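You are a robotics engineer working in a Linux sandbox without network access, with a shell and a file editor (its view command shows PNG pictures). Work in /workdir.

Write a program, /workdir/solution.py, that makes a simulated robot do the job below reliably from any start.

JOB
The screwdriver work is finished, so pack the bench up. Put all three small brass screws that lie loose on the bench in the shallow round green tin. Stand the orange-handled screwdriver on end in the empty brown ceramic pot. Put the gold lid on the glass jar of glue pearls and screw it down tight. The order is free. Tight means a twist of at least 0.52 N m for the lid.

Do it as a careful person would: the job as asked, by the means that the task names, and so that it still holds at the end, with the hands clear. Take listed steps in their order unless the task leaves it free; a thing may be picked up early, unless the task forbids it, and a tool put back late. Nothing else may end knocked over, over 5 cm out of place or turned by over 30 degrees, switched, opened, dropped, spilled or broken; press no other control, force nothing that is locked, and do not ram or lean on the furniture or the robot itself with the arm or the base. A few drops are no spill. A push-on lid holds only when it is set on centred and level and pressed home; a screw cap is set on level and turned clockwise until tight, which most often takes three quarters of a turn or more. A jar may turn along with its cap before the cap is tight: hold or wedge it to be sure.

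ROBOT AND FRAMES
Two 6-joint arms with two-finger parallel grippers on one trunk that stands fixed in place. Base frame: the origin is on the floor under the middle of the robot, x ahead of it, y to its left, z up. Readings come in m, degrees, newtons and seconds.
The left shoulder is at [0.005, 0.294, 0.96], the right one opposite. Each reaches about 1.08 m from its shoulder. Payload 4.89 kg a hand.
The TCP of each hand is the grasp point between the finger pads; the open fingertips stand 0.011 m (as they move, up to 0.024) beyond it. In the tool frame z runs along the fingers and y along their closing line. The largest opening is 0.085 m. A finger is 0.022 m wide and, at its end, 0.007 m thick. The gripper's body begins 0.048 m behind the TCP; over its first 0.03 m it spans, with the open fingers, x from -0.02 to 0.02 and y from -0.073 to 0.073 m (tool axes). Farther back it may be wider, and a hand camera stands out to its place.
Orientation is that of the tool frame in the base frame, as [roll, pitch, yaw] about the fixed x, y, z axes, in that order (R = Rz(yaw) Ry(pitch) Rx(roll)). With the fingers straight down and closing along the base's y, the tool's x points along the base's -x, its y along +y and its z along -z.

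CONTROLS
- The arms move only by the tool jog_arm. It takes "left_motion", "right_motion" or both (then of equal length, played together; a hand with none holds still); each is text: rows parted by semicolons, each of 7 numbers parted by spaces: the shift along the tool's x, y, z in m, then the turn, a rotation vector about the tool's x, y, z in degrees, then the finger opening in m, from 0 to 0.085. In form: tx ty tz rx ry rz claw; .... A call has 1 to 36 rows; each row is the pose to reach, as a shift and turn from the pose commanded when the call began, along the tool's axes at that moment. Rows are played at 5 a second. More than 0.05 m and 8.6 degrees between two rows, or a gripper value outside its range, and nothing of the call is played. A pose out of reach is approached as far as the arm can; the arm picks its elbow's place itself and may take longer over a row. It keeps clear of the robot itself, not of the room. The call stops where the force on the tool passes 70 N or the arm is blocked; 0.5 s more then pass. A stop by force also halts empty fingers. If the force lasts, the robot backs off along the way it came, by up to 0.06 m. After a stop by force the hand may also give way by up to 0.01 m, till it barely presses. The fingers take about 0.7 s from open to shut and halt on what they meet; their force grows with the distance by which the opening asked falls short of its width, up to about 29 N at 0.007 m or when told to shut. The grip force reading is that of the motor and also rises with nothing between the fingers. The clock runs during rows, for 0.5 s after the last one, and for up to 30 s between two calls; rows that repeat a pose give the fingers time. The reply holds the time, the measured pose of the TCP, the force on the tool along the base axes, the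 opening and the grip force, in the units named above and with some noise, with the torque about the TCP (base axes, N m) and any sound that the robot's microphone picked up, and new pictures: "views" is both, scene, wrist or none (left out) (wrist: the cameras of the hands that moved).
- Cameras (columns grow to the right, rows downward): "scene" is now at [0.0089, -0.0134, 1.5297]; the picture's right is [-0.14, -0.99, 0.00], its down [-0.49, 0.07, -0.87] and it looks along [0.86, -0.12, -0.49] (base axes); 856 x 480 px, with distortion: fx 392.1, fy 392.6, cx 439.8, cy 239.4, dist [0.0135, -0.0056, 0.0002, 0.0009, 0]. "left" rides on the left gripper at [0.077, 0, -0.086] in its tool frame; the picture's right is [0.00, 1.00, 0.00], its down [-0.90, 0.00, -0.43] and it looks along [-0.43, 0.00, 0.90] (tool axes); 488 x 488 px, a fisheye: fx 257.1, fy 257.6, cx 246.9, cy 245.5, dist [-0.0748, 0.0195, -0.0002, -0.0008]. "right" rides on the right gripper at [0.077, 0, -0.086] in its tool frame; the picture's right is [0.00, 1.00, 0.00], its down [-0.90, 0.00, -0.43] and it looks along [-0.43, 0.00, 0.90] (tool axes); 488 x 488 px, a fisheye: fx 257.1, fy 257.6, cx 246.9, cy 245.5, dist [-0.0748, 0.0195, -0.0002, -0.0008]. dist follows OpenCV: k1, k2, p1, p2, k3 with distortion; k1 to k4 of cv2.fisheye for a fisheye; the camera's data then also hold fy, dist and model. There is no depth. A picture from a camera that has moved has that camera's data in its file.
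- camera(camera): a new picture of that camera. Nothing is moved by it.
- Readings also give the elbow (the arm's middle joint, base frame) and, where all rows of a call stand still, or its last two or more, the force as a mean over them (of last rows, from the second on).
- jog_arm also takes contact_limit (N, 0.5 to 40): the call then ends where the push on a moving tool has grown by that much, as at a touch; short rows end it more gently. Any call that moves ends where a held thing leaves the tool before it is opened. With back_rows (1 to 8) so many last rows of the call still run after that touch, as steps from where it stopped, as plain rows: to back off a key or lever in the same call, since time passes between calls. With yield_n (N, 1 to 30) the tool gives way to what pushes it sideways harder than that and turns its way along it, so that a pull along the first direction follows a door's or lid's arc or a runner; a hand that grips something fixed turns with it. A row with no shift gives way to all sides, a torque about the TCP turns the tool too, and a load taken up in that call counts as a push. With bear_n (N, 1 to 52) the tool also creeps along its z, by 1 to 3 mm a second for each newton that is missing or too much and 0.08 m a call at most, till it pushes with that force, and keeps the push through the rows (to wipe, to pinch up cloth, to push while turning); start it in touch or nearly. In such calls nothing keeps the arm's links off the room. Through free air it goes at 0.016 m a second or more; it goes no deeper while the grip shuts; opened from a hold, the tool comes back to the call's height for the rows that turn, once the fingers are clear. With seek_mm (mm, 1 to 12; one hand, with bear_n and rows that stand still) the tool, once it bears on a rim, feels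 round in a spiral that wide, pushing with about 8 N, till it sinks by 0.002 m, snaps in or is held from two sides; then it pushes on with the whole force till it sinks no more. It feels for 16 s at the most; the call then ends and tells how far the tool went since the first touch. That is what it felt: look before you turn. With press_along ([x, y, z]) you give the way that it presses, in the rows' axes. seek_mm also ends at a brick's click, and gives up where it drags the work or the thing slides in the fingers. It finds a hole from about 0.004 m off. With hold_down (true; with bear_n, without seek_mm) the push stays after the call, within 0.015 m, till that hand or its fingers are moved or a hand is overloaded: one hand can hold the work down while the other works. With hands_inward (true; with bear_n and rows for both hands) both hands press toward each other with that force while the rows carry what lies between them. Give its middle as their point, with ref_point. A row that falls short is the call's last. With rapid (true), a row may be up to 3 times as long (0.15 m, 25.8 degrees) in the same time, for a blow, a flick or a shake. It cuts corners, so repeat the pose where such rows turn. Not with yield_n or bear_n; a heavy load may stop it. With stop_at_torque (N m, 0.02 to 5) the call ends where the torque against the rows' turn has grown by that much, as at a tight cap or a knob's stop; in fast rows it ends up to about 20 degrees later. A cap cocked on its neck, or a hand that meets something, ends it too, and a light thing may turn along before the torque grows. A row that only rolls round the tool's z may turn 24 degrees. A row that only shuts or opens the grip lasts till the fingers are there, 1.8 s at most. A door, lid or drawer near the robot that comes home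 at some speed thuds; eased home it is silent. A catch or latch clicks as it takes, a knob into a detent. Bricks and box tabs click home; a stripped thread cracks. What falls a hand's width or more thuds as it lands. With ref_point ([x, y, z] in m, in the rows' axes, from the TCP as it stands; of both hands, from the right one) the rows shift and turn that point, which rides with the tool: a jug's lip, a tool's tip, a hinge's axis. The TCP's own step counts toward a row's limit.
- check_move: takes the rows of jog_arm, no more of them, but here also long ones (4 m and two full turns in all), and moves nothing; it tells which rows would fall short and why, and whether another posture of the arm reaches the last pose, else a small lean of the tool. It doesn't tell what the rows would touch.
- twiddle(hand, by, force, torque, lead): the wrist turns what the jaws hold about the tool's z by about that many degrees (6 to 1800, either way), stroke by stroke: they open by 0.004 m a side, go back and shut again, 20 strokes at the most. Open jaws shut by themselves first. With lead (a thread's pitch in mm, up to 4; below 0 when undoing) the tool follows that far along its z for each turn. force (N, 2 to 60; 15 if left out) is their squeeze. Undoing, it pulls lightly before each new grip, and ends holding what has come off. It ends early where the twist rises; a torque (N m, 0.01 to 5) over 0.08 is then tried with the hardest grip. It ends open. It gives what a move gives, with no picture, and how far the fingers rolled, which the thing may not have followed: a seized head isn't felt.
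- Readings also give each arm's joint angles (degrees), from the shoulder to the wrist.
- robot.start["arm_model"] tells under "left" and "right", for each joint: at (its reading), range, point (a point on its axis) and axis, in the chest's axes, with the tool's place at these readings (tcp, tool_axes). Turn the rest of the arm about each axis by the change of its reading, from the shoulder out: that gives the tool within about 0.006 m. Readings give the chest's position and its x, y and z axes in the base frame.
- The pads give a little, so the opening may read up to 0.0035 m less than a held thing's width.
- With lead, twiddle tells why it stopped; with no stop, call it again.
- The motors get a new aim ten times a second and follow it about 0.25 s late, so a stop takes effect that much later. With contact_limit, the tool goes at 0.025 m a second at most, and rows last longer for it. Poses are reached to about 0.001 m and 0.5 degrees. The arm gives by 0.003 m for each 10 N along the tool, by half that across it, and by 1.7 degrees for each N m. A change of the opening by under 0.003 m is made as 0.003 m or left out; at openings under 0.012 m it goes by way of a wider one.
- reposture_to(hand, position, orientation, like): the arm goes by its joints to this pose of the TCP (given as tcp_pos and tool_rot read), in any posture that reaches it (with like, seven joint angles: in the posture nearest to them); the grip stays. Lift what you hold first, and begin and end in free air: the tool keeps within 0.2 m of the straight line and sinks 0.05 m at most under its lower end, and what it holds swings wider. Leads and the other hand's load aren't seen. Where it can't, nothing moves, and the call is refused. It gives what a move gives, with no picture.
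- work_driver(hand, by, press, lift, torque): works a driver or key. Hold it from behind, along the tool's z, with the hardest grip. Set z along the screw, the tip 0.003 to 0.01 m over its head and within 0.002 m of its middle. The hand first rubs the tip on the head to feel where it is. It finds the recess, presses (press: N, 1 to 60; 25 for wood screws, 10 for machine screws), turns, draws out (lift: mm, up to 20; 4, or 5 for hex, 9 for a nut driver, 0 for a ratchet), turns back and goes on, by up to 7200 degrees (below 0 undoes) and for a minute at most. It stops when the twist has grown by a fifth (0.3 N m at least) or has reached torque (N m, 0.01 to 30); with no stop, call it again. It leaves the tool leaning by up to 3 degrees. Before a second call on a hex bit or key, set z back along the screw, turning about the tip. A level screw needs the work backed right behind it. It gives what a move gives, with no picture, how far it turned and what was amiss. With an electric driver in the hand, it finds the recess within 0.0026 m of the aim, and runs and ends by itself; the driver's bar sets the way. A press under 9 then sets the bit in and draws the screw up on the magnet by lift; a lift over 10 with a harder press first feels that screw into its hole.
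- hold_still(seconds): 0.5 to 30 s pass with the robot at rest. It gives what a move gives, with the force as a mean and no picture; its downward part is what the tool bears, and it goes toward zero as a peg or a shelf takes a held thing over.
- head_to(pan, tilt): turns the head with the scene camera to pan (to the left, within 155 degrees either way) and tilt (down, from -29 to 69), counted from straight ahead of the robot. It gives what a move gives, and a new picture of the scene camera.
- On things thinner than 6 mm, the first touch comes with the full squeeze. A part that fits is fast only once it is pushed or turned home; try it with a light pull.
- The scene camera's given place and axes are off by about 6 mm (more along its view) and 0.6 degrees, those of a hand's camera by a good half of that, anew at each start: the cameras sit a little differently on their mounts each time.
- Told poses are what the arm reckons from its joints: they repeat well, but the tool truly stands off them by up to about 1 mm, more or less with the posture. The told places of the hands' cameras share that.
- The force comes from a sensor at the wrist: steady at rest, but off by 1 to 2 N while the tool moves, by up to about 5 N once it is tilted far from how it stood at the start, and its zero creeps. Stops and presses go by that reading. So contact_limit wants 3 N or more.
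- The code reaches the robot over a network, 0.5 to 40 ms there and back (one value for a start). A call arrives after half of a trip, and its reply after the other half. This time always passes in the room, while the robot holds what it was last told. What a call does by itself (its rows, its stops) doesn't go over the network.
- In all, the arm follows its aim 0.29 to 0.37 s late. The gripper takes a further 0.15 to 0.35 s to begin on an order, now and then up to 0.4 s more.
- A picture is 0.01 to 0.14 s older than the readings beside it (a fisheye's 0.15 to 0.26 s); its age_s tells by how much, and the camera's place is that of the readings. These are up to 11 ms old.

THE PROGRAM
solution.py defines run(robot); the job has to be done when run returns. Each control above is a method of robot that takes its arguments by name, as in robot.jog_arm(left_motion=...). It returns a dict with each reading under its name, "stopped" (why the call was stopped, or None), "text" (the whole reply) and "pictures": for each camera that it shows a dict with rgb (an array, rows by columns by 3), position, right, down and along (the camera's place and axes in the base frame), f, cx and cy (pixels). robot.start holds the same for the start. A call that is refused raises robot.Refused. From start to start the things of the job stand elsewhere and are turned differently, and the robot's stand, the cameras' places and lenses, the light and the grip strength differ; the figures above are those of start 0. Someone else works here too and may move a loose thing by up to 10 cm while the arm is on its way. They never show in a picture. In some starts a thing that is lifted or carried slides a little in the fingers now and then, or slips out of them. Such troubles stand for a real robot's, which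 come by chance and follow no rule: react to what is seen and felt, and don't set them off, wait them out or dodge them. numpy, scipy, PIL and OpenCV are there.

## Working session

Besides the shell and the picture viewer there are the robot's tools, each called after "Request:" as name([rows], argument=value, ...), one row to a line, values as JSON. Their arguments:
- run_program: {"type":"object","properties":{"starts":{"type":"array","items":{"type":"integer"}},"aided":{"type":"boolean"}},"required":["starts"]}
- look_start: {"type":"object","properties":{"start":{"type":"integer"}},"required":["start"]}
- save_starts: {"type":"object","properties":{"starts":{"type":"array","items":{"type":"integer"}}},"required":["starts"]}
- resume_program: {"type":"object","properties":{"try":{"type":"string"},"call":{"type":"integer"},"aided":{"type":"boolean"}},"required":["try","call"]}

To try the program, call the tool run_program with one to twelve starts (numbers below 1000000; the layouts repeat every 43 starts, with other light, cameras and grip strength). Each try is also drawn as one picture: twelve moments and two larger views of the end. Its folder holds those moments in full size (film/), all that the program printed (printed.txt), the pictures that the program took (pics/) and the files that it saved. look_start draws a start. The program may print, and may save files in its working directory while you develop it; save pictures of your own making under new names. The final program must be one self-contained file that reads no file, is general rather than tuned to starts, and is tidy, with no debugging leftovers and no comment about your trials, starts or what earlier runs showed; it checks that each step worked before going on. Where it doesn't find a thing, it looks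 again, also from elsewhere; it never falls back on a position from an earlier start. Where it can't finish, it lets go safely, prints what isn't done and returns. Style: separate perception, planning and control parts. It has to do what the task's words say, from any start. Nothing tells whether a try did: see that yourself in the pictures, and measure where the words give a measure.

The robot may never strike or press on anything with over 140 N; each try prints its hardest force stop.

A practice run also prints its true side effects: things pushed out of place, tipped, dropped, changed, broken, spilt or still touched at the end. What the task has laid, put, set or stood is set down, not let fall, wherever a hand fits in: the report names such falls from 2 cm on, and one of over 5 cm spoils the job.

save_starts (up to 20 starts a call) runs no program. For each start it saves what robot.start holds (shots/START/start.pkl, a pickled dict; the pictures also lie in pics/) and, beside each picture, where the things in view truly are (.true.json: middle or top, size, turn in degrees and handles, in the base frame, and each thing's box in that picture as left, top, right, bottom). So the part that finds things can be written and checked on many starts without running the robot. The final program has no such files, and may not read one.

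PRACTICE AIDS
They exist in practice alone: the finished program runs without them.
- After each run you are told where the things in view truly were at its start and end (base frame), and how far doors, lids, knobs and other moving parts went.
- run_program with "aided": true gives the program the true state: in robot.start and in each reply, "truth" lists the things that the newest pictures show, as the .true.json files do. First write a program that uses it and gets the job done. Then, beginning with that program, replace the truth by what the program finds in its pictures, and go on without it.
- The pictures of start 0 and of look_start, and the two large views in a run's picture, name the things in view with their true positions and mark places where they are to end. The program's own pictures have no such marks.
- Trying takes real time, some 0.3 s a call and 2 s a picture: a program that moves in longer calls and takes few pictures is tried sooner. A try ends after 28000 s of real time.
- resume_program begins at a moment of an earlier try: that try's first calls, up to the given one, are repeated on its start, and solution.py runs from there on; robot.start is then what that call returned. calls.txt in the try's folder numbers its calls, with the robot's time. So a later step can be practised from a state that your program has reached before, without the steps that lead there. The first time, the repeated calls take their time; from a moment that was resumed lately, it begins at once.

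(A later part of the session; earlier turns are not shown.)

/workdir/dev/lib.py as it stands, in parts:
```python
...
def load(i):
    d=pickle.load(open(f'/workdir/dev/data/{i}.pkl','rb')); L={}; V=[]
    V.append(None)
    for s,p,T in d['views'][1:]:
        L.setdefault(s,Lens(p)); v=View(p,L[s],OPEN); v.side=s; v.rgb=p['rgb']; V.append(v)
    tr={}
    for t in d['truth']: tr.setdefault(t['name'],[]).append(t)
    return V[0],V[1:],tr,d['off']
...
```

```bash
cd /workdir && cat src/40_planner.py src/50_control.py dev/lib.py
```

```text
@dataclass(frozen=True)
class Load:
    """A thing in a hand: its frame as seen from the tool, and the pose in which it was taken up."""
    thing: Thing
    local: np.ndarray
    taken_at: np.ndarray

    def balls(self):
        balls = self.thing.kind.balls()
        return np.column_stack([transform(self.local, balls[:, :3]), balls[:, 3]])


@dataclass(frozen=True)
class Grasps:
    """Ways to take a thing: the tool's poses, the openings to come with, and what speaks against each."""
    poses: np.ndarray
    openings: np.ndarray
    costs: np.ndarray


def resting_poses(points, axes, openings, pinch_depth, gap):
    """Poses that pinch over the points, with the lowest corner of a finger `gap` above them."""
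    tips = np.array([fingertip(opening) for opening in openings])
    slope_x, slope_y, slope_z = np.moveaxis(axes[:, 2], -1, 0)
    pinch = np.column_stack([-0.009 * np.clip(slope_x / 0.35, -1, 1), np.zeros(len(tips)), tips - pinch_depth])
    poses = pose_holding(points, axes, pinch)
    lowest = slope_z * tips - 0.011 * np.abs(slope_x) - (openings / 2 + 0.007) * np.abs(slope_y)
    poses[:, 2, 3] = points[..., 2] + gap - lowest
    return poses


def screw_grasps(screw):
    """From the sides, if need be askew or from end to end, with the fingertips down on the bench."""
    askew = [0, 10, -10, 20, -20, 32, -32, 80, 90, 100]
    skew, half_turn, lean, roll, along = combinations_of(
        askew, (0, 180), np.arange(-48.0, 33.0, 8.0), (0.0, -5.0, 5.0, -10.0, 10.0), (0.003, 0.009, -0.004))
    endwise = skew > 45
    across = 0.009 + SCREW.length * np.abs(np.sin(np.radians(skew))) * np.where(endwise, 0.75, 0.5)
    openings = np.round((across + 0.017) / 0.004) * 0.004
    points = screw.place + np.where(endwise, 0.0, along)[:, None] * screw.frame[:3, 0]
    poses = resting_poses(points, tool_axes(screw.heading + skew + half_turn, lean, roll), openings, 0.003, 0.0)
    costs = (np.where(endwise, 1.5 + np.abs(skew - 90) / 15, (skew / 20) ** 2) + (lean / 30) ** 2
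             + (roll / 8) ** 2 + np.abs(along - 0.003) / 0.02)
    usable = ~endwise | (along == 0.003)
    return Grasps(poses[usable], openings[usable], costs[usable])


def driver_grasps(driver):
    """At the collar, leaning toward the butt so that the hand still points down once it is upright."""
    lean, roll, opening = combinations_of(np.arange(15.0, 46.0, 5.0), np.arange(-20.0, 21.0, 10.0), (0.055, 0.043))
    about_axis = Rotation.from_rotvec(roll[:, None] * driver.frame[:3, 0], degrees=True).as_matrix()
    axes = about_axis @ tool_axes(driver.heading, -lean)
    collar = driver.place + COLLAR * driver.frame[:3, 0]
    poses = pose_holding(collar + DRIVER.axis_height * UP, axes, [0.0, 0.0, 0.012])
    above_bench = resting_poses(collar, axes, np.minimum(opening, 0.03), 0.0, 0.002)[:, 2, 3]
    poses = backed(poses, np.maximum((above_bench - poses[:, 2, 3]) / -axes[:, 2, 2], 0.0)[:, None])
    return Grasps(poses, opening, ((lean - 27) / 12) ** 2 + (roll / 12) ** 2 + 0.5 * (opening < 0.05))


def round_grasps(thing, height):
    """Across a round thing from above, with the TCP at this height over its foot."""
    heading, lean = combinations_of(np.arange(0.0, 360.0, 10.0), np.arange(-24.0, 25.0, 6.0))
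    poses = make_pose(thing.place + height * UP, tool_axes(heading, lean))
    opening = min(OPEN, 2 * thing.kind.radius + 0.022)
    return Grasps(poses, np.full(len(poses), opening), (lean / 8) ** 2)


def grasps_for(thing):
    if thing.kind is SCREW:
        return screw_grasps(thing)
    if thing.kind is DRIVER:
        return driver_grasps(thing)
    return round_grasps(thing, LID_GRIP if thing.kind is LID else JAR_GRIP)


@dataclass(frozen=True)
class Goals:
    """Frames in which a thing may end, from how high it is lowered there, and what speaks against each."""
    frames: np.ndarray
    rise: float
    costs: np.ndarray
    target: Thing = None


def level_goals(places, costs, rise, target=None, headings=np.arange(0.0, 360.0, 20.0)):
    frames = np.array([level_pose(place, heading) for place in places for heading in headings])
    return Goals(frames.reshape(-1, 4, 4), rise, np.repeat(costs, len(headings)), target)


def tin_goals(tin, taken):
    """Places on the tin's floor, well away from the screws that are there already."""
    places = tin.place + TIN_FLOOR * UP + 0.019 * direction(np.arange(0.0, 360.0, 60.0))
    gaps = np.array([min([apart(place, other) for other in taken] + [0.032]) for place in places])
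    return level_goals(places, (0.032 - gaps) / 0.005, 0.03, tin)


def pot_goals(pot):
    """The screwdriver upright, its butt on the pot's floor."""
    middle = pot.place + (POT_FLOOR + DRIVER.length / 2) * UP
    axes = np.array([turn(UP, heading) @ turn(LEFT, -90.0) for heading in np.arange(0.0, 360.0, 10.0)])
    return Goals(pose_holding(middle, axes, DRIVER.axis_height * UP), POT.height + 0.012, np.zeros(len(axes)), pot)


class Planner:
    """Chooses poses and ways that the arms can reach and that keep clear of everything known."""

    VOXEL = 0.004

    def __init__(self, bench, hands):
        self.bench, self.hands = bench, hands
        self.relief, self.field = None, None

    def _clutter_distance(self, points):
        if self.relief is not self.bench.relief:
            self.relief = self.bench.relief
            skip = round(self.VOXEL / Bench.AREA.cell)
            free = self.relief[::skip, ::skip, None] <= np.arange(0.0, 0.16, self.VOXEL)
            free[-1, 0, 0] = False
            self.field = (ndimage.distance_transform_edt(free) - 0.5) * self.VOXEL
        index = (points - [*Bench.AREA.corner, self.bench.level]) / self.VOXEL
        return ndimage.map_coordinates(self.field, np.moveaxis(index, -1, 0), order=1, mode="nearest")

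    @staticmethod
    def body(hand, joints, opening, load=None):
        """Balls that cover the arm, hand and load, and which of them may come down to the bench."""
        tips = np.vstack([finger_balls(opening)] + ([load.balls()] if load else []))
        tool = np.vstack([tips, hand_balls(opening)])
        links, link_radii = hand.arm.link_balls(joints)
        centres = np.concatenate([transform(hand.arm.poses(joints), tool[:, :3]), links], axis=-2)
        radii = np.concatenate([tool[:, 3], link_radii])
        return centres, radii, np.arange(len(radii)) < len(tips)

    def room(self, hand, joints, opening, load=None, but=(), others=None):
        """The least gap between the arm in each of these postures and anything but the things `but`.

        `others` are the balls of the other arm, where it is not to be taken as it stands now.
        """
        centres, radii, may_touch = self.body(hand, joints, opening, load)
        gaps = np.minimum.reduce([centres[..., 2] - self.bench.level + 0.016 * may_touch,
                                  self._clutter_distance(centres),
                                  self.bench.clearance(centres, (*but, load and load.thing))]) - radii
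        if others is None:
            other = next(each for each in self.hands if each is not hand)
            others = self.body(other, other.joints, other.width, other.load)
        low, high = centres.min(axis=(0, 1)) - 0.2, centres.max(axis=(0, 1)) + 0.2
        for centre, radius in zip(*others[:2]):
            if np.all((low < centre) & (centre < high)):
                gaps = np.minimum(gaps, np.linalg.norm(centres - centre, axis=-1) - radii - radius)
        return gaps.min(axis=-1)

    def strain(self, hand, stages, opening, load=None, but=(), wrist=1, others=None):
        """The cost of passing through the stages, for each of many ways; infinite where it can't be done."""
        joints = hand.arm.solve(np.stack(stages, axis=1), wrist)
        slack = hand.arm.slack(joints).min(axis=1)
        usable = (slack > 0) & (np.abs(np.diff(joints, axis=1)).max(axis=(1, 2), initial=0) < 90)
        costs = np.full(len(slack), np.inf)
        if usable.any():
            room = self.room(hand, joints[usable].reshape(-1, 6), opening, load, but, others)
            room = room.reshape(-1, len(stages)).min(axis=1)
            costs[usable] = np.where(room > -0.005, (np.maximum(0.014 - room, 0) / 0.007) ** 2, np.inf)
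        return costs + (np.maximum(12 - slack, 0) / 12) ** 2

    def grasp_costs(self, hand, thing, grasps):
        costs = grasps.costs.astype(float)
        for opening in np.unique(grasps.openings):
            poses = grasps.poses[grasps.openings == opening]
            stages = [poses, backed(poses, HOVER / 2), backed(poses, HOVER)]
            costs[grasps.openings == opening] += self.strain(hand, stages, opening, but=(thing,))
        return costs

    def release_costs(self, hand, load, goals):
        poses = goals.frames @ np.linalg.inv(load.local)
        stages = [shifted(poses, 0.004 * UP), shifted(poses, goals.rise * UP)]
        but = (goals.target,) if load.thing.kind is not SCREW else ()
        return poses, goals.costs + self.strain(hand, stages, release_opening(load.thing.kind), load, but)

    def transfer(self, thing, goals, hands, shun=()):
        """The best (hand, grasp pose, opening) for taking the thing to one of the goals, or None.

        Grasps like those in `shun` have failed before and are avoided.
        """
        grasps, best, least = grasps_for(thing), None, np.inf
        for hand in hands:
            costs = self.grasp_costs(hand, thing, grasps)
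            for failed in shun:
                costs += 1.5 * (np.linalg.norm(grasps.poses[:, :3, :3] - failed[:3, :3], axis=(1, 2)) < 0.3)
            for number in np.argsort(costs)[:40]:
                if costs[number] >= least:
                    break
                pose = grasps.poses[number]
                load = Load(thing, np.linalg.inv(pose) @ thing.frame, pose)
                cost = costs[number] + self.release_costs(hand, load, goals)[1].min(initial=np.inf)
                if cost < least:
                    best, least = (hand, pose, grasps.openings[number]), cost
        transfer_cost[0] = least
        return best

    def release(self, hand, goals):
        """The pose in which the hand best lets go of its load."""
        poses, costs = self.release_costs(hand, hand.load, goals)
        travel = np.nan_to_num(np.abs(hand.arm.solve(poses) - hand.joints).max(axis=1))
        if not np.isfinite(costs).any():
            raise Trouble(f"there is no way to set the {hand.load.thing.kind.name} down there")
        return poses[np.argmin(costs + travel / 200)]

    def vantage(self, hand, point, height, heading=None):
        """The cost and pose of the best look down on a point from this height."""
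        headings, lean, pull = combinations_of(
            np.arange(0.0, 360.0, 10.0), (0.0, -12.0, -24.0), np.arange(0.0, 0.26, 0.02))
        eyes = at_height(point, self.bench.level + height) - pull[:, None] * direction(
            heading_of(point - hand.arm.base))
        axes = tool_axes(headings, lean)
        poses = pose_holding(eyes, axes, CAMERA_PLACE)
        sight = np.einsum("nji,nj->ni", axes, at_height(point, self.bench.level) - eyes)
        toward_fingers = np.degrees(np.arctan2(-sight[:, 0], sight[:, 2]))
        if heading is None:
            detour = np.nan_to_num(np.abs(hand.arm.solve(poses) - hand.joints).max(axis=1)) / 200
        else:
            detour = np.abs(wrap(headings - heading)) / 25
        costs = self.strain(hand, [poses, shifted(poses, -0.02 * UP)], OPEN) + detour + pull / 0.04 - lean / 20
        costs += np.maximum(np.abs(toward_fingers - 3) - 15, 0) / 4
        return costs.min(), poses[np.argmin(costs)]

    def route(self, hand, goal, but=()):
        """Poses from where the hand stands to the goal. Loads are carried low, empty hands go high."""
        start, wrist = hand.pose, hand.wrist
        ends = np.array([hand.joints, hand.arm.solve(goal, wrist)])
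        if not np.isfinite(ends).all():
            raise Trouble(f"a pose is out of the {hand.side} arm's reach")
        start_room, goal_room = self.room(hand, ends, hand.opening, hand.load, but)
        near = pose_gap(start, goal)[0] < 0.06
        lifts = np.array([0.0, 0.02, 0.045, 0.08, 0.12, 0.17, 0.24])
        options = sorted(itertools.product(lifts, (0.0, 0.05, 0.11, 0.2)), key=lambda option: (
            abs(option[0] - (0.0 if hand.load or near else 0.12)) + 0.4 * option[1]))
        best, least = None, np.inf
        for lift, pull in options:
            poses = self._way(hand, start, goal, ends, lift, pull)
            joints = hand.arm.solve(poses, wrist)
            steady = np.abs(np.diff(np.vstack([ends[0], joints]), axis=0)).max() < 30
            if not steady or hand.arm.slack(joints).min() < min(0.0, *hand.arm.slack(ends)) - 1.0:
                continue
            from_start, from_goal = (np.linalg.norm(poses[:, :3, 3] - end[:3, 3], axis=1) for end in (start, goal))
            wanted = np.minimum(0.025, np.minimum(start_room + 0.15 * from_start, goal_room + 0.15 * from_goal))
            room = self.room(hand, joints, hand.opening, hand.load, but)
            shortfall = (wanted - room).max()
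            if shortfall < 0.003:
                return poses
            if shortfall < least and room.min() > min(0.004, start_room - 0.002, goal_room - 0.002):
                best, least = poses, shortfall
        if best is None:
            raise Trouble(f"there is no clear way for the {hand.side} arm")
        return best

    @staticmethod
    def _way(hand, start, goal, ends, lift, pull):
        """Up and back toward the robot, across while turning as the joints would, and down again."""
        step, swing = (0.02, 5.0) if hand.load else (0.035, 7.0)
        floor = min(start[2, 3], goal[2, 3]) + lift
        first, second = (shifted(end, max(floor - end[2, 3], 0.0) * UP
                                 - pull * (apart(end[:3, 3], hand.arm.base) > 0.6)
                                 * direction(heading_of(end[:3, 3] - hand.arm.base))) for end in (start, goal))
        turning = hand.arm.poses(np.linspace(*ends, 13))
        sweep = 12 * max(pose_gap(a, b)[1] for a, b in zip(turning, turning[1:]))
        count = max(1, math.ceil(pose_gap(first, second)[0] / step), math.ceil(sweep / swing))
        across = make_pose(np.linspace(first[:3, 3], second[:3, 3], count + 1),
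                           hand.arm.poses(np.linspace(*ends, count + 1))[:, :3, :3])
        return np.concatenate([straight(start, first, step), across[1:-1], [second], straight(second, goal, step)])

# ======================================================================================
# Control
# ======================================================================================

ROWS_PER_CALL = 36
SHUT = 0.0
TOUCH = 4.0


class Slipped(Trouble):
    """The held thing has left the fingers."""


class Rig:
    """The robot and its latest readings."""

    def __init__(self, robot):
        self.robot = robot
        self.readings = dict(robot.start)

    def call(self, control, **arguments):
        try:
            reply = getattr(self.robot, control)(**arguments)
        except self.robot.Refused as refusal:
            raise Trouble(f"{control} was refused: {refusal}") from refusal
        self.readings.update(reply)
        return reply


class Hand:
    """Moves one arm and its gripper, and reads its sensors."""

    def __init__(self, rig, side):
        self.rig, self.side = rig, side
        self.arm = Arm(rig.robot.start, side)
        self.opening = min(self.width, OPEN)

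    def _reading(self, name):
        return self.rig.readings[f"{self.side}_{name}"]

    @property
    def pose(self):
        axes = Rotation.from_euler("xyz", self._reading("tool_rot"), degrees=True).as_matrix()
        return make_pose(self._reading("tcp_pos"), axes)

    @property
    def joints(self):
        return np.array(self._reading("joint angles"))[TURNING_JOINTS]

    @property
    def width(self):
        return self._reading("width")

    def _jog(self, poses, **options):
        local = np.linalg.inv(self.pose) @ poses
        rows = np.column_stack([local[:, :3, 3],
                                Rotation.from_matrix(local[:, :3, :3]).as_rotvec(degrees=True),
                                np.full(len(poses), self.opening)])
        text = ";".join(" ".join(f"{value:.5f}" for value in row) for row in rows)
        stopped = self.rig.call("jog_arm", **{f"{self.side}_motion": text}, **options)["stopped"]
        if stopped and "left the tool" in stopped:
            raise Slipped("the held thing slipped out of the fingers")
        if stopped and "asked" not in stopped:
            raise Trouble(f"the {self.side} arm was stopped: {stopped}")
        return bool(stopped)

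    def follow(self, poses, **options):
        """Plays the poses and comes to rest; True if a touch or twist that was asked for ended it."""
        poses = np.concatenate([poses, poses[-1:]])
        for part in np.array_split(poses, math.ceil(len(poses) / ROWS_PER_CALL)):
            if self._jog(part, **options):
                return True
        length, angle = pose_gap(self.pose, poses[-1])
        if length > 0.015 or angle > 5.0:
            raise Trouble(f"the {self.side} arm fell short by {length:.3f} m, {angle:.0f} degrees")
        return False

    def move(self, pose, step=0.03):
        self.follow(straight(self.pose, pose, step))

    def feel(self, pose, step=0.002):
        """Goes straight toward the pose; True if it touched something on the way."""
        return self.follow(straight(self.pose, pose, step), contact_limit=TOUCH)

    def set_opening(self, opening):
        self.opening = opening
        self._jog(np.array([self.pose] * 3))
        return self.width

import glob,pickle,sys,time
src=''.join(open(f).read() for f in sorted(glob.glob('/workdir/src/*.py')))
if 'class Trouble' not in src: src='class Trouble(Exception): pass\n'+src
open('/tmp/sol_all.py','w').write(src)
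exec(compile(src,'/tmp/sol_all.py','exec'))
STARTS=sorted(int(f.split('/')[-1][:-4]) for f in glob.glob('/workdir/dev/data/*.pkl'))
def load(i):
    d=pickle.load(open(f'/workdir/dev/data/{i}.pkl','rb')); L={}; V=[]
    V.append(None)
    for s,p,T in d['views'][1:]:
        L.setdefault(s,Lens(p)); v=View(p,L[s],OPEN); v.side=s; v.rgb=p['rgb']; V.append(v)
    tr={}
    for t in d['truth']: tr.setdefault(t['name'],[]).append(t)
    return V[0],V[1:],tr,d['off']
def topdown(a):
    return np.ascontiguousarray(a[::-1,::-1])
def save(img,name='/workdir/dev/v.png'):
    cv2.imwrite(name,np.clip(img,0,255).astype('u1')[...,::-1] if img.ndim==3 else np.clip(img,0,255).astype('u1'))
def loadc(i):
    sc,V,tr,off=load(i); z,a,b=pickle.load(open('/workdir/dev/mounts.pkl','rb'))[i]
    V[0].lens.mount=a; V[-1].lens.mount=b
    return sc,V,tr,off,z
class FakeHand:
    def __init__(s,side):
        s.side=side; s.arm=Arm(pickle.load(open('/workdir/shots/0/start.pkl','rb')),side); s.joints=PARKED.copy(); s.opening=s.width=OPEN; s.load=None; s.wrist=1
    @property
    def pose(s): return s.arm.poses(s.joints)
KINDS={'green tin':TIN,'brush jar':POT,'jar of glue pearls':JAR,'lid':LID,'cross screwdriver':DRIVER,'spare capstan':SCREW}
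LAYOUTS=[i for i in STARTS if i<100]
def world(i):
    B=Bench(); B.level,B.edge,B.relief=pickle.load(open(f'/workdir/dev/benches/{i}.pkl','rb'))
    for t in pickle.load(open(f'/workdir/dev/data/{i}.pkl','rb'))['truth']:
        if t['name'] in KINDS: B.things.append(Thing(KINDS[t['name']],level_pose(at_height(t['centre'],B.level),t['yaw'])))
    H=[FakeHand('left'),FakeHand('right')]
    return B,H,Planner(B,H)
def describe(T):
    y,l,r=Rotation.from_matrix(T[:3,:3]).as_euler('xyz',degrees=True)[::-1]
    return 'h%d l%d r%d'%(wrap(y-180),round(l),round(wrap(180-r)))
```

```bash
cd /workdir && cat solution.py | head -80; cat dev/e3.py dev/e4.py dev/e5.py dev/core.py dev/util.py dev/mont.py; ls runs; cat /tmp/p1.py
```

```text
"""Packs up the bench: screws into the tin, screwdriver into the pot, lid tight on the glue jar.

The file has five parts: geometry, perception (pictures to a model of the bench), planning (that
model to reachable, collision-free poses), control (poses to robot calls) and the job itself.
Lengths are in metres, angles in degrees, positions in the robot's base frame.
"""
import itertools
import math
from dataclasses import dataclass, field, replace

import cv2
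import numpy as np
from scipy import ndimage, optimize
from scipy.spatial.transform import Rotation

class Trouble(Exception): pass

# ======================================================================================
# Geometry
# ======================================================================================

FORWARD, LEFT, UP = np.eye(3)


def unit(vector):
    return np.asarray(vector, float) / np.linalg.norm(vector)


def wrap(angle):
    return (angle + 180.0) % 360.0 - 180.0


def direction(heading):
    """Level unit vector(s) at the given heading(s)."""
    angle = np.radians(heading)
    return np.stack([np.cos(angle), np.sin(angle), np.zeros_like(angle)], axis=-1)


def heading_of(vector):
    return math.degrees(math.atan2(vector[1], vector[0]))


def apart(a, b):
    """Level distance between two points."""
    return math.hypot(a[0] - b[0], a[1] - b[1])


def at_height(point, z):
    return np.array([point[0], point[1], z])


def turn(axis, angle):
    return Rotation.from_rotvec(unit(axis) * angle, degrees=True).as_matrix()


def tool_axes(heading, lean=0.0, roll=0.0):
    """Fingers down, closing across `heading`, the camera on the side that faces away from it.

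    `lean` swings the fingers toward the heading, `roll` swings them to its left.
    """
    return Rotation.from_euler("xyz", [180.0 - roll, lean, heading + 180.0], degrees=True).as_matrix()


def make_pose(position, axes):
    pose = np.eye(4)
    pose[:3, :3], pose[:3, 3] = axes, position
    return pose


def pose_holding(point, axes, local):
    """The pose with these axes that brings the tool-frame point `local` to `point`."""
    return make_pose(point - axes @ np.asarray(local, float), axes)


def shifted(pose, shift):
    return make_pose(pose[:3, 3] + shift, pose[:3, :3])


def rolled(pose, angle):
    """The pose turned about its own z: clockwise from above when the fingers point down."""
def show(tag,r,h):
    print(tag,'t',r['time'],r[h+'_tcp_pos'],r[h+'_tool_rot'],'F',r[h+'_contact_force'],'T',r[h+'_torque'],'w',r[h+'_width'],r[h+'_grip_force'],'|',' '.join(l for l in r['text'].split('\n') if ': [' not in l and not l.startswith(('time','left_','right_')))[:600])
def grip(d,h,w,n=6,**k):
    return d.play(h,[d.pose(h)]*n,w=w,**k)
def run(robot):
    d=Dev(robot); B=0.935
    d.joint('right',[0.42,-0.5,1.25],tool_frame(0))
    R=tool_frame(-90)
    d.joint('left',[0.784,0.188,B+0.17],R)
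    d.line('left',[0.784,0.188,B+0.085],step=0.015)
    show('grip jar',grip(d,'left',0.0),'left')
    show('lift',d.line('left',[0.784,0.188,B+0.095]),'left')
    show('hold',d.call('hold_still',seconds=1),'left')
    show('carry',d.line('left',[0.68,0.2,B+0.095],step=0.015),'left')
    show('down',d.line('left',[0.68,0.2,B+0.08],step=0.002,contact_limit=4),'left')
    show('open',grip(d,'left',0.085),'left')
    d.line('left',[0.68,0.2,B+0.2])
    d.joint('left',[0.72,0.3,B+0.17],tool_frame(40))
    # right hand, flipped wrist
    K=d.kin['right']; R=tool_frame(45+180,-80); p=np.array([0.68,0.2,B+0.05])-0.005*R[:,2]
    pre=p-0.10*R[:,2]+0.15*UP
    q=K.ik(pre,R,-1); print(q,K.ik(p,R,-1))
    r=d.call('reposture_to',hand='right',position=list(pre),orientation=list(Rot.from_matrix(R).as_euler('xyz',degrees=True)),like=list(np.insert(q,2,0)))
    show('repost',r,'right'); print(r['right_joint angles'])
    d.line('right',p-0.10*R[:,2],R,views='both')
    show('in',d.line('right',p,R,step=0.012,views='both'),'right')
    show('grip',grip(d,'right',0.0,views='wrist'),'right')
    d.line('left',[0.72,0.3,B+0.05],w=0.08)
    d.line('left',[0.72,0.3,B+0.0215],step=0.005)
    show('grip lid',grip(d,'left',0.0,views='wrist'),'left')
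    show('lift',d.line('left',[0.72,0.3,B+0.15],views='wrist'),'left')
    show('over',d.line('left',[0.68,0.2,B+0.14],tool_frame(45),views='both'),'left')
    d.call('camera',camera='right')
    show('down',d.line('left',[0.68,0.2,B+0.105],step=0.002,contact_limit=4,views='both'),'left')
    d.call('camera',camera='right')
    d.save()
def run(robot):
    d=Dev(robot); B=0.935
    d.w={'left':0.0,'right':0.0}
    def st(tag):
        r=d.call('hold_still',seconds=0.5)
        print(tag,r['left_tool_rot'],r['left_tcp_pos'],'Tz',r['left_torque'][2],r['right_torque'][2],r['right_tool_rot'],r['left_grip_force'],[l for l in r['text'].split('\n') if 'sound' in l or 'heard' in l])
    def rel():
        grip(d,'left',0.07,4); st('open'); tr(d.call('camera',camera='right'),'lid','jar of')
    st('start'); rel()
    p,R=d.pose('left')
    d.line('left',p,tool_frame(45)); grip(d,'left',0.0); st('grip')
    for i in range(9):
        p,R=d.pose('left')
        r=d.play('left',[(p,R@turn(UP,-1.0))]*2,w=0.0); st('undo')
    rel()
    d.line('left',p,tool_frame(45)); grip(d,'left',0.0); st('grip')
    for i in range(22):
        p,R=d.pose('left')
        r=d.play('left',[(p,R@turn(UP,1.5))]*2,w=0.0); st('do')
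        if 'crack' in r['text']: print(r['text'])
    rel()
    print(r['text'])
def run(robot):
    d=Dev(robot); B=0.935
    d.joint('left',[0.42,0.55,1.25],tool_frame(0))
    h='right'
    # screw
    for c,yaw in (([0.661,-0.144],124),([0.71,0.0],156)):
        R=tool_frame(yaw-180)
        d.joint(h,[*c,B+0.14],R,w=0.028)
        d.line(h,[*c,B+0.04],R)
        r=d.line(h,[*c,B+0.015],R,step=0.002,contact_limit=4); show('touch',r,h)
        d.line(h,d.pose(h)[0]+0.002*UP,R)
        r=grip(d,h,0.0,views='wrist'); show('grip',r,h); tr(r,'capstan')
        r=d.line(h,[*c,B+0.07],R,views='wrist'); show('lift',r,h); tr(r,'capstan')
        r=d.line(h,[0.701,-0.42,B+0.07],R,views='wrist'); show('carry',r,h); tr(r,'capstan')
        r=d.line(h,[0.701,-0.42+(0.012 if yaw==124 else -0.012),B+0.05],R)
        r=d.line(h,d.pose(h)[0]-0.035*UP,R,step=0.002,contact_limit=4); show('down',r,h)
        d.line(h,d.pose(h)[0]+0.001*UP,R)
        r=grip(d,h,0.022,views='wrist'); show('open',r,h); tr(r,'capstan')
        r=d.line(h,[0.701,-0.42,B+0.14],R,views='wrist'); tr(r,'capstan')
    a=math.radians(-102); u=np.array([math.cos(a),math.sin(a),0]); g=np.array([0.612,0.047,B+0.014])-0.006*u
    R=tool_frame(78,25)
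    p=g-0.011*R[:,2]
    d.joint(h,p+0.12*UP,R,w=0.05,views='wrist')
    d.line(h,p+0.02*UP,R)
    show('down',d.line(h,p,R,step=0.002,contact_limit=4),h)
    r=grip(d,h,0.0,views='both'); show('grip',r,h); tr(r,'screwdr')
    r=d.line(h,p+0.2*UP,R,views='wrist'); show('lift',r,h); tr(r,'screwdr')
    R2=tool_frame(25+180,-65)
    print(d.q(h),d.kin[h].ik(np.array([0.76,0.089,B+0.22]),R2))
    r=d.joint(h,np.array([0.76,0.089,B+0.22])-0.011*R2[:,2],R2,views='both'); show('up',r,h); tr(r,'screwdr')
    r=d.line(h,np.array([0.76,0.089,B+0.125])-0.011*R2[:,2],R2,step=0.005,contact_limit=4,views='both'); show('in',r,h); tr(r,'screwdr')
    r=d.line(h,np.array([0.76,0.089,B+0.09])-0.011*R2[:,2],R2,step=0.002,contact_limit=4,views='both'); show('in',r,h); tr(r,'screwdr')
    r=grip(d,h,0.04,views='wrist'); show('open',r,h); tr(r,'screwdr')
    r=grip(d,h,0.085,views='wrist'); show('open',r,h); tr(r,'screwdr')
    r=d.line(h,d.pose(h)[0]-0.1*R2[:,2],R2,step=0.01,views='both');  tr(r,'screwdr')
    d.save()
import math, time, pickle, json
import numpy as np, cv2
from scipy.spatial.transform import Rotation as Rot
UP=np.array([0,0,1.0])
def unit(v): v=np.asarray(v,float); return v/np.linalg.norm(v)
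def rpy(a): return Rot.from_euler('xyz',a,degrees=True).as_matrix()
def turn(axis,deg): return Rot.from_rotvec(unit(axis)*math.radians(deg)).as_matrix()
def wrap(a): return (a+180)%360-180
def tool_frame(heading, lean=0.0, roll=0.0):
    """camera on the side opposite to heading; lean tips the fingers toward heading"""
    return turn(UP,heading)@turn([0,1,0],-lean)@turn([1,0,0],roll)@np.diag([-1.,1,-1])
class Kin:
    def __init__(s,start,hand):
        m=start['arm_model'][hand]; idx=[0,1,3,4,5,6]
        pt=np.array(m['point'])[idx]+np.array(start['chest position']); ax=np.array(m['axis'])[idx]
        s.side=1 if hand=='left' else -1
        s.base=pt[0]; n=ax[1]
        flat=lambda v: np.linalg.norm(v-n*(v@n))
        s.upper=flat(pt[2]-pt[1]); s.fore=flat(pt[3]-pt[2])
        s.off=(pt[4]-pt[0])@n
        tcp=np.array(m['tcp'])+np.array(start['chest position'])
        s.link=abs((tcp-pt[4])@ax[4]); s.tool=abs((tcp-pt[4])@ax[5])
        s.range=np.array(m['range'])[idx]
    def fk(s,q):
        r=np.radians(q); h=-s.side*r[0]
        u=np.array([math.cos(h),math.sin(h),0]); n=np.array([-u[1],u[0],0])
        el=s.base+s.upper*(u*math.sin(r[1])+UP*math.cos(r[1]))
        w1=el+s.fore*(u*math.sin(r[1]+r[2])+UP*math.cos(r[1]+r[2]))
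        f=r[1]+r[2]-r[3]
        a=u*math.cos(f)-UP*math.sin(f); d=-u*math.sin(f)-UP*math.cos(f)
        w2=w1+s.off*n; w3=w2+s.link*a
        z=d*math.sin(r[4])-s.side*n*math.cos(r[4])
        t=-s.side*r[5]; b=np.cross(z,-a)
        x=-a*math.cos(t)+b*math.sin(t)
        return w3+s.tool*z, np.column_stack([x,np.cross(z,x),z]), (el,w1,w2,w3,n)
    def ik(s,p,R,flip=1):
        z=R[:,2]; w3=p-s.tool*z-s.base
        rho=math.hypot(w3[0],w3[1])
        if rho<=abs(s.off): return None
        h=math.atan2(w3[1],w3[0])-math.asin(s.off/rho)
        u=np.array([math.cos(h),math.sin(h),0]); n=np.array([-u[1],u[0],0])
        q5=flip*math.acos(np.clip(-s.side*(z@n),-1,1))
        f=math.atan2(-flip*(z@u),-flip*z[2])
        a=u*math.cos(f)-UP*math.sin(f)
        w=w3-s.link*a; wu,wz=w@u,w[2]
        c=(wu*wu+wz*wz-s.upper**2-s.fore**2)/(2*s.upper*s.fore)
        if abs(c)>1: return None
        q3=math.acos(c); q2=math.atan2(wu,wz)-math.atan2(s.fore*math.sin(q3),s.upper+s.fore*c)
        t=math.atan2(R[:,0]@np.cross(z,-a),-R[:,0]@a)
        q=np.degrees([-s.side*h,q2,q3,q2+q3-f,q5,-s.side*t])
        mid=s.range.mean(1); q=mid+wrap(q-mid)
        return q
def project(p,P):
    P=np.asarray(P,float)-p['position']
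    a=P@p['right'];b=P@p['down'];c=P@p['along'];k=p['dist']
    if p['model']=='fisheye':
        r=np.hypot(a,b)+1e-12; t=np.arctan2(r,c); t2=t*t
        d=t*(1+t2*(k[0]+t2*(k[1]+t2*(k[2]+t2*k[3]))))/r
        u,v=a*d,b*d
    else:
        x=a/c;y=b/c;r2=x*x+y*y
        d=1+k[0]*r2+k[1]*r2*r2+k[4]*r2**3
        u=x*d+2*k[2]*x*y+k[3]*(r2+2*x*x); v=y*d+k[2]*(r2+2*y*y)+2*k[3]*x*y
    return np.stack([u*p['f']+p['cx'],v*p['fy']+p['cy']],-1)
class Dev:
    def __init__(s,robot):
        s.r=robot; s.last=robot.start; s.log=[]
        s.kin={h:Kin(robot.start,h) for h in('left','right')} if 'arm_model' in robot.start else pickle.load(open('/workdir/dev/kin.pkl','rb'))
        s.w={h:robot.start[h+'_width'] for h in ('left','right')}
        s.w={h:min(.085,v) for h,v in s.w.items()}
    def pose(s,h): return np.array(s.last[h+'_tcp_pos']), rpy(s.last[h+'_tool_rot'])
    def q(s,h): return np.array(s.last[h+'_joint angles'])[[0,1,3,4,5,6]]
    def call(s,name,**k):
        r=getattr(s.r,name)(**k)
        if 'left_tcp_pos' in r or 'right_tcp_pos' in r: s.last={**s.last,**r}
        if r.get('stopped'): print('STOP',name,r['stopped'])
        if r.get('pictures'): s.log.append(r)
        return r
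    def play(s,h,poses,w=None,**k):
        if w is not None: s.w[h]=w
        views=k.pop('views','none')
        for i in range(0,len(poses),36):
            p0,R0=s.pose(h); rows=[]
            for p,R in poses[i:i+36]:
                rows.append(' '.join('%.5f'%v for v in [*(R0.T@(p-p0)),*np.degrees(Rot.from_matrix(R0.T@R).as_rotvec()),s.w[h]]))
            r=s.call('jog_arm',**{h+'_motion':';'.join(rows)},views=views if i+36>=len(poses) else 'none',**k)
            if r['stopped']: break
        return r
    def line(s,h,p,R=None,w=None,step=0.035,hold=1,**k):
        p0,R0=s.pose(h); R=R0 if R is None else R; p=np.array(p,float)
        rv=Rot.from_matrix(R0.T@R).as_rotvec()
        n=max(1,math.ceil(np.linalg.norm(p-p0)/step),math.ceil(np.degrees(np.linalg.norm(rv))/7))
        poses=[(p0+(p-p0)*t,R0@Rot.from_rotvec(rv*t).as_matrix()) for t in np.arange(1,n+1)/n]
        return s.play(h,poses+[poses[-1]]*hold,w,**k)
    def joint(s,h,p,R,w=None,**k):
        K=s.kin[h]; q0=s.q(h); q1=K.ik(np.array(p,float),R,np.sign(q0[4]))
        assert q1 is not None,'no ik'
        n=2
        while True:
            poses=[K.fk(q0+(q1-q0)*t)[:2] for t in np.arange(0,n+1)/n]
            if all(np.linalg.norm(a[0]-b[0])<0.04 and np.degrees(Rot.from_matrix(a[1].T@b[1]).magnitude())<7.5 for a,b in zip(poses,poses[1:])): break
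            n+=1
        return s.play(h,poses[1:]+[poses[-1]],w,**k)
    def save(s,name='log.pkl'): pickle.dump(s.log,open(name,'wb'))
def zoom(p,c,half=0.08,n=480,up=UP):
    """virtual pinhole view centred on point c"""
    c=np.array(c,float); z=unit(c-p['position']); x=unit(np.cross(z,up)) if abs(z@up)<0.999 else np.array([0,-1.,0]); y=np.cross(z,x)
    g=np.linspace(-half,half,n); P=c+g[None,:,None]*x+g[:,None,None]*y
    uv=project(p,P).astype('f4')
    im=cv2.remap(p['rgb'],uv[...,0],uv[...,1],cv2.INTER_CUBIC).copy()
    D=np.linalg.norm(c-p['position'])
    def to(Q):
        Q=np.asarray(Q,float)-p['position']; s=D/(Q@z)
        return np.stack([(Q@x)*s,(Q@y)*s],-1)/(2*half)*(n-1)+(n-1)/2
    return im,to
def circ(c,r,n=48):
    a=np.linspace(0,2*np.pi,n,endpoint=False); return np.array(c)+r*np.stack([np.cos(a),np.sin(a),0*a],-1)
def dots(im,uv,col=(255,0,0)):
    for u in np.reshape(uv,(-1,2)): cv2.circle(im,(int(round(u[0])),int(round(u[1]))),1,col,-1)
def grid(ims,cols,path):
    while len(ims)%cols: ims.append(ims[0]*0)
    cv2.imwrite(path,np.vstack([np.hstack(ims[i:i+cols]) for i in range(0,len(ims),cols)])[...,::-1])
def show(tag,r,h):
    print(tag,'t',r['time'],r[h+'_tcp_pos'],r[h+'_tool_rot'],'F',r[h+'_contact_force'],'T',r[h+'_torque'],'w',r[h+'_width'],r[h+'_grip_force'],'|',' '.join(l for l in r['text'].split('\n') if ': [' not in l and not l.startswith(('time','left_','right_')))[:600])
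def grip(d,h,w,n=6,**k):
    return d.play(h,[d.pose(h)]*n,w=w,**k)
def tr(r,*names):
    print('   ',[(t['name'],t['centre'],t['yaw'],t['tilt'])+tuple((k,v) for k,v in t.items() if k not in('name','centre','yaw','tilt','size','foot_top_z','handles')) for t in r.get('truth',[]) if any(n in t['name'] for n in names)])
import sys,cv2,numpy as np
out,cols,scale=sys.argv[1],int(sys.argv[2]),float(sys.argv[3])
ims=[cv2.imread(f) for f in sys.argv[4:]]
ims=[cv2.resize(i,None,fx=scale,fy=scale,interpolation=cv2.INTER_CUBIC if scale>1 else cv2.INTER_AREA) for i in ims]
H=max(i.shape[0] for i in ims);W=max(i.shape[1] for i in ims)
rows=(len(ims)+cols-1)//cols
M=np.zeros((rows*H,cols*W,3),'u1')
for k,(i,f) in enumerate(zip(ims,sys.argv[4:])):
    cv2.putText(i,f.split('/')[-1][:-4],(3,14),0,0.45,(0,255,255),1)
    M[k//cols*H:k//cols*H+i.shape[0],k%cols*W:k%cols*W+i.shape[1]]=i
cv2.imwrite(out,M)
003_start0
004_start0
005_start0
006_start0
007_start0
008_start0
009_start0
010_start2
010_start3
011_start0
011_start1
011_start10
011_start11
011_start12
011_start14
011_start15
011_start16
011_start4
011_start5
011_start7
011_start8
012_start17
012_start18
012_start20
012_start21
012_start22
012_start23
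012_start25
012_start27
012_start28
012_start29
013_start0
013_start1
013_start15
013_start2
013_start21
013_start23
013_start28
013_start29
013_start4
013_start5
exec(open('/workdir/dev/lib.py').read())
for i in LAYOUTS[int(sys.argv[1])::2]:
    B,H,P=world(i); out=[]; t=time.time()
    for s in B.all_of(SCREW)+B.all_of(DRIVER):
        g=tin_goals(B.all_of(TIN)[0],[]) if s.kind is SCREW else pot_goals(B.all_of(POT)[0])
        r=P.transfer(s,g,H); c=transfer_cost[0]
        if r is None: out.append('NONE(%.2f,%.2f,%d)'%(*s.place[:2],s.heading)); continue
        h,T,o=r; txt='%s %.1f'%(h.side[0],c)+(' '+describe(T)+' o%d'%(o*1e3) if c>1 else '')
        try:
            h.opening=o; P.route(h,backed(T,HOVER)); h.load=Load(s,np.linalg.inv(T)@s.frame,T); h.opening=0.02; h.joints=h.arm.solve(backed(T,0.035))
            R=P.release(h,g); w=P.route(h,shifted(R,g.rise*UP)); txt+=' z%d'%((w[:,2,3].max()-B.level)*1e3)
        except Trouble as e: txt+=' !!'+str(e)
        h.load=None; h.joints=PARKED.copy(); out.append(txt); B.things.remove(s)
    print(i,' | '.join(out),'%.0fs'%(time.time()-t))
```

View /workdir/start0/pics/000_scene.png

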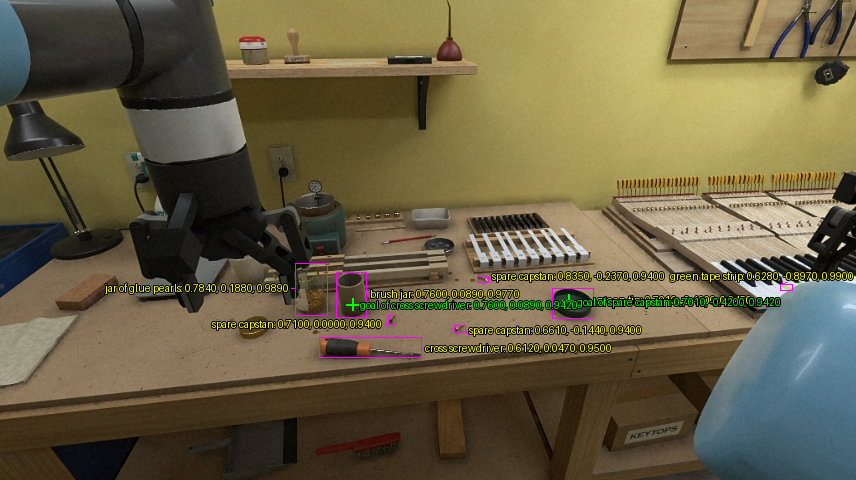

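```bash
cd /workdir && cat dev/collect2.py; cat /tmp/t.py; cat runs/013_start0/calls.txt | cut -c1-200 | head -40; cat runs/009_start0/printed.txt | cut -c1-330 | head -60; python3 - <<'E'
import pickle
L=pickle.load(open('runs/006_start0/log.pkl','rb'))
print(len(L)); r=L[-1]; print({k:(type(v).__name__) for k,v in r.items()}); print(r['text'])
for k,p in r['pictures'].items(): print(k,{a:b for a,b in p.items() if a!='rgb'})
E
```

```text
import pickle
def jpath(arm,q0,q1):
    n=2
    while True:
        T=arm.poses(np.linspace(q0,q1,n+1))
        if all((lambda g:g[0]<0.042 and g[1]<7.5)(pose_gap(a,b)) for a,b in zip(T,T[1:])): return T[1:]
        n+=1
def run(robot):
    rig=Rig(robot); H={s:Hand(rig,s) for s in ('left','right')}; log=[]
    for h in H.values(): h.follow(jpath(h.arm,h.joints,PARKED))
    r=rig.call('head_to',pan=-5,tilt=38); log.append(('scene',r,None))
    p=r['pictures']['scene']
    xs=np.arange(0.42,0.8,0.002); ys=np.arange(-0.4,0.4,0.01)
    P=np.stack(np.meshgrid(xs,ys,[0.935],indexing='ij'),-1)[:,:,0]-p['position']
    u=(P@p['right'])/(P@p['along'])*p['f']+p['cx']; v=(P@p['down'])/(P@p['along'])*p['fy']+p['cy']
    g=np.median(cv2.remap(p['rgb'].mean(2).astype('f4'),u.astype('f4'),v.astype('f4'),1),axis=1)
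    ref=np.median(g[-30:]); edge=xs[np.nonzero(g<0.75*ref)[0].max()]; print('edge',edge)
    for side,views in (('left',((0.08,0.37,-30),(0.25,0.27,-110),(0.08,0.15,20),(0.25,0.04,110))),('right',((0.08,-0.52,30),(0.25,-0.43,110),(0.08,-0.30,-20),(0.25,-0.20,-110),(0.08,-0.07,30)))):
        h=H[side]
        for dx,y,hd in views:
            for back in np.arange(0,0.3,0.01):
                c=np.array([edge+dx,y,0.935+0.27]); c[:2]-=back*unit((c-h.arm.base)[:2])
                T=pose_holding(c,tool_axes(hd),CAMERA_PLACE); q=h.arm.solve(T)
                if h.arm.slack(q)>8: break
            h.follow(jpath(h.arm,h.joints,q))
            log.append((side,rig.call('camera',camera=side),h.pose)); back and print(side,y,back,end='; ')
        h.follow(jpath(h.arm,h.joints,PARKED))
    pickle.dump(log,open('log.pkl','wb'))
exec(open('/workdir/dev/lib.py').read())
import os; os.makedirs('/workdir/dev/benches',exist_ok=True)
N={'tin':'green tin','pot':'brush jar','jar':'jar of glue pearls','lid':'lid','screwdriver':'cross screwdriver','screw':'spare capstan'}
for i in [i for i in STARTS if i+100 not in STARTS][int(sys.argv[1])::2]:
    sc,V,tr,off,z=loadc(i); B=Bench(); B.level=z; t=time.time(); out=[]
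    def rep(f):
        e=min(apart(t['centre'],f.place) for t in tr[N[f.kind.name]])
        return '%.2f'%f.fit+('' if e<0.003 else '[%.0f]'%(e*1e3) if e<0.01 else 'X')
    for k in (TIN,POT,JAR,LID,DRIVER):
        f=B.sight(V,k); B.things+=f[:1]; out.append(k.name[:3]+' '+' '.join(map(rep,f)))
    B.map_clutter(V); f=B.sight(V,SCREW); B.things+=f
    print(i,' '.join(out),'|',' '.join(map(rep,f)),'edge %.3f'%(B.edge-off[0]),'%.0fs'%(time.time()-t))
    pickle.dump((B.level,B.edge,B.relief),open(f'/workdir/dev/benches/{i%100}.pkl','wb'))
1 3.9 s jog_arm
2 5.2 s jog_arm
3 6.4 s head_to
4 10.1 s jog_arm
5 10.2 s camera
6 13.3 s jog_arm
7 13.3 s camera
8 17.9 s jog_arm
9 17.9 s camera
10 21.4 s jog_arm
11 21.5 s camera
12 26.8 s jog_arm
13 30.0 s jog_arm
14 30.0 s camera
15 33.1 s jog_arm
16 33.1 s camera
17 37.7 s jog_arm
18 37.7 s camera
19 41.1 s jog_arm
20 41.1 s camera
21 45.8 s jog_arm
22 45.9 s camera
23 51.4 s jog_arm
STOP jog_arm stopped in row 12 (right hand): the force on the tool changed by as much as was asked; the commanded pose now lies on the row's line, as far along as the tool got
touch t 12.9 [0.6611, -0.1439, 0.9583] [179.8, -0.2, 123.9] F [-0.1, -0.2, 1.4] T [-0.03, -0.02, -0.02] w 0.028 0.4 | stopped in row 12 (right hand): the force on the tool changed by as much as was asked; the commanded pose now lies on the row's line, as far along as the tool got
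grip t 16.6 [0.6608, -0.1445, 0.9598] [-179.8, 0.2, 124.4] F [-0.2, 0.1, 0.1] T [-0.03, -0.04, -0.02] w 0.0063 28.0 | 
    [('spare capstan', [0.835, -0.237, 0.94], 62.0, 0), ('spare capstan', [0.66, -0.144, 0.94], 125.0, 1), ('spare capstan', [0.71, 0.0, 0.94], 156.0, 0)]
lift t 17.9 [0.6609, -0.1432, 1.0054] [-179.8, 0.2, 123.9] F [0.1, 0.5, -0.6] T [-0.11, 0.02, -0.02] w 0.0063 28.6 | 
    [('spare capstan', [0.835, -0.237, 0.94], 62.0, 0), ('spare capstan', [0.661, -0.143, 0.986], 125.0, 1), ('spare capstan', [0.71, 0.0, 0.94], 156.0, 0)]
carry t 20.4 [0.701, -0.4207, 1.0035] [179.9, -0.1, 124.0] F [-0.4, 0.7, 0.8] T [-0.11, -0.04, -0.04] w 0.0063 28.1 | 
    [('spare capstan', [0.835, -0.237, 0.94], 62.0, 0), ('spare capstan', [0.7, -0.42, 0.984], 125.0, 1), ('spare capstan', [0.71, 0.0, 0.94], 156.0, 0)]
STOP jog_arm stopped in row 14 (right hand): the force on the tool changed by as much as was asked; the commanded pose now lies on the row's line, as far along as the tool got
down t 25.0 [0.7011, -0.4078, 0.9638] [179.8, -0.1, 123.9] F [-0.6, 0.7, 1.6] T [-0.09, -0.09, 0.0] w 0.0063 28.2 | stopped in row 14 (right hand): the force on the tool changed by as much as was asked; the commanded pose now lies on the row's line, as far along as the tool got
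open t 28.5 [0.7007, -0.4074, 0.9648] [-179.8, 0.3, 124.0] F [-0.5, 0.4, 0.4] T [-0.04, -0.06, 0.0] w 0.022 0.0 | 
    [('spare capstan', [0.835, -0.237, 0.94], 62.0, 0), ('spare capstan', [0.701, -0.407, 0.944], 125.0, 9), ('spare capstan', [0.71, 0.0, 0.94], 156.0, 0)]
    [('spare capstan', [0.835, -0.237, 0.94], 62.0, 0), ('spare capstan', [0.701, -0.407, 0.944], 125.0, 9), ('spare capstan', [0.71, 0.0, 0.94], 156.0, 0)]
STOP jog_arm stopped in row 12 (right hand): the force on the tool changed by as much as was asked; the commanded pose now lies on the row's line, as far along as the tool got
touch t 38.0 [0.7102, -0.0005, 0.9581] [-179.8, 0.1, 155.9] F [-0.4, -0.1, 1.8] T [-0.02, -0.03, 0.0] w 0.028 0.0 | stopped in row 12 (right hand): the force on the tool changed by as much as was asked; the commanded pose now lies on the row's line, as far along as the tool got
grip t 41.4 [0.7101, -0.0005, 0.9603] [179.7, 0.0, 155.9] F [-0.2, -0.1, 0.2] T [0.0, -0.02, 0.0] w 0.0063 28.3 | 
    [('spare capstan', [0.835, -0.237, 0.94], 62.0, 0), ('spare capstan', [0.701, -0.407, 0.944], 125.0, 9), ('spare capstan', [0.71, 0.0, 0.94], 157.0, 3)]
lift t 42.8 [0.7101, 0.0, 1.0048] [-179.8, 0.1, 155.9] F [-0.3, 0.7, -0.4] T [-0.12, -0.02, -0.01] w 0.0063 28.2 | 
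    [('spare capstan', [0.835, -0.237, 0.94], 62.0, 0), ('spare capstan', [0.701, -0.407, 0.944], 125.0, 9), ('spare capstan', [0.709, 0.0, 0.985], 157.0, 3)]
STOP jog_arm stopped in row 6 (right hand): the held thing left the tool; the commanded pose is now the measured one
carry t 44.6 [0.7066, -0.1716, 1.0047] [-179.9, 0.1, 155.9] F [-0.3, 0.3, 0.2] T [-0.05, 0.02, -0.02] w 0.0 22.7 | stopped in row 6 (right hand): the held thing left the tool; the commanded pose is now the measured one
    [('spare capstan', [0.835, -0.237, 0.94], 62.0, 0), ('spare capstan', [0.701, -0.407, 0.944], 125.0, 9), ('spare capstan', [0.712, -0.072, 0.94], 159.0, 9)]
STOP jog_arm stopped in row 15 (right hand): the force on the tool changed by as much as was asked; the commanded pose now lies on the row's line, as far along as the tool got
down t 50.6 [0.7006, -0.432, 0.9624] [-180.0, 0.1, 155.9] F [-0.1, 0.2, 1.7] T [-0.05, 0.05, 0.02] w 0.0 19.1 | stopped in row 15 (right hand): the force on the tool changed by as much as was asked; the commanded pose now lies on the row's line, as far along as the tool got
open t 54.3 [0.7005, -0.4322, 0.9633] [180.0, 0.1, 156.4] F [-0.5, 0.0, 0.9] T [-0.01, -0.07, 0.0] w 0.022 0.1 | 
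    [('spare capstan', [0.835, -0.237, 0.94], 62.0, 0), ('spare capstan', [0.707, -0.398, 0.942], 130.0, 98), ('spare capstan', [0.712, -0.072, 0.94], 159.0, 9)]
    [('spare capstan', [0.835, -0.237, 0.94], 62.0, 0), ('spare capstan', [0.707, -0.398, 0.942], 130.0, 98), ('spare capstan', [0.712, -0.072, 0.94], 159.0, 9)]
down t 64.6 [0.612, 0.0481, 0.9589] [180.0, 25.1, -101.8] F [-1.8, 0.0, 2.0] T [-0.12, -0.18, -0.09] w 0.05 0.1 | 
grip t 67.2 [0.6121, 0.0477, 0.9608] [180.0, 25.1, -101.8] F [-2.5, 0.1, 6.0] T [-0.24, -0.16, -0.11] w 0.0273 29.1 | 
    [('cross screwdriver', [0.612, 0.047, 0.95], -102.0, 1)]
lift t 69.3 [0.6125, 0.0487, 1.1571] [180.0, 25.0, -102.3] F [-1.9, 0.2, 0.6] T [-0.14, -0.2, -0.1] w 0.0273 29.3 | 
    [('cross screwdriver', [0.613, 0.048, 1.147], -102.0, 1)]
[ 22.8  19.7  71.7 106.5  69.8 -52.1] [  27.84684046   33.20522361   79.14854895  177.32666136   92.57992391
 -178.7960594 ]
up t 74.3 [0.7504, 0.0863, 1.1583] [-172.5, -63.5, 17.0] F [-4.1, 1.9, -0.3] T [-0.11, -0.21, -0.44] w 0.0269 28.7 | right hand out of reach, approached as far as the arm can: row 21 (row 21: joint 6 at its end (1 is at the shoulder); short by 0.002 m and 4.0 degrees)
    [('cross screwdriver', [0.76, 0.09, 1.159], -47.0, 89)]
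in t 77.7 [0.7497, 0.0869, 1.0994] [-173.4, -64.3, 17.3] F [-3.4, 2.1, 0.1] T [-0.15, -0.11, -0.42] w 0.0269 28.5 | right hand out of reach, approached as far as the arm can: row 13 (row 13: joint 6 at its end (1 is at the shoulder); short by 0.005 m and 2.0 degrees)
    [('cross screwdriver', [0.76, 0.091, 1.1], -57.0, 90)]
in t 83.4 [0.7496, 0.0872, 1.0515] [-173.4, -64.3, 17.3] F [-3.9, 2.1, 0.3] T [-0.16, -0.13, -0.44] w 0.0259 29.1 | right hand out of reach, approached as far as the arm can: row 25 (row 25: joint 6 at its end (1 is at the shoulder); short by 0.003 m and 2.0 degrees)
    [('cross screwdriver', [0.759, 0.09, 1.052], -58.0, 90)]
open t 85.8 [0.7496, 0.0872, 1.0515] [-173.4, -64.3, 17.3] F [-3.9, 2.2, 0.8] T [-0.14, -0.2, -0.46] w 0.0399 0.0 | 
    [('cross screwdriver', [0.751, 0.093, 1.04], -149.0, 93)]
open t 88.3 [0.7496, 0.0872, 1.0516] [-173.4, -64.3, 17.3] F [-4.0, 2.1, 1.3] T [-0.16, -0.13, -0.45] w 0.0851 0.1 | 
    [('cross screwdriver', [0.751, 0.093, 1.04], -149.0, 93)]
    [('cross screwdriver', [0.751, 0.093, 1.04], -149.0, 93)]
9
{'stopped': 'NoneType', 'text': 'str', 'taken': 'str', 'truth': 'list', 'pictures': 'dict'}
taken
right {'position': array([0.6252, 0.1458, 1.076 ]), 'right': array([ 0.7044, -0.7098,  0.    ]), 'down': array([-0.4127, -0.4096, -0.8135]), 'along': array([ 0.5774,  0.5731, -0.5815]), 'f': 257.1, 'cx': 246.9, 'cy': 245.5, 'fy': 257.6, 'dist': array([-0.0748,  0.0195, -0.0002, -0.0008]), 'model': 'fisheye', 'age_s': 0.183}
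```

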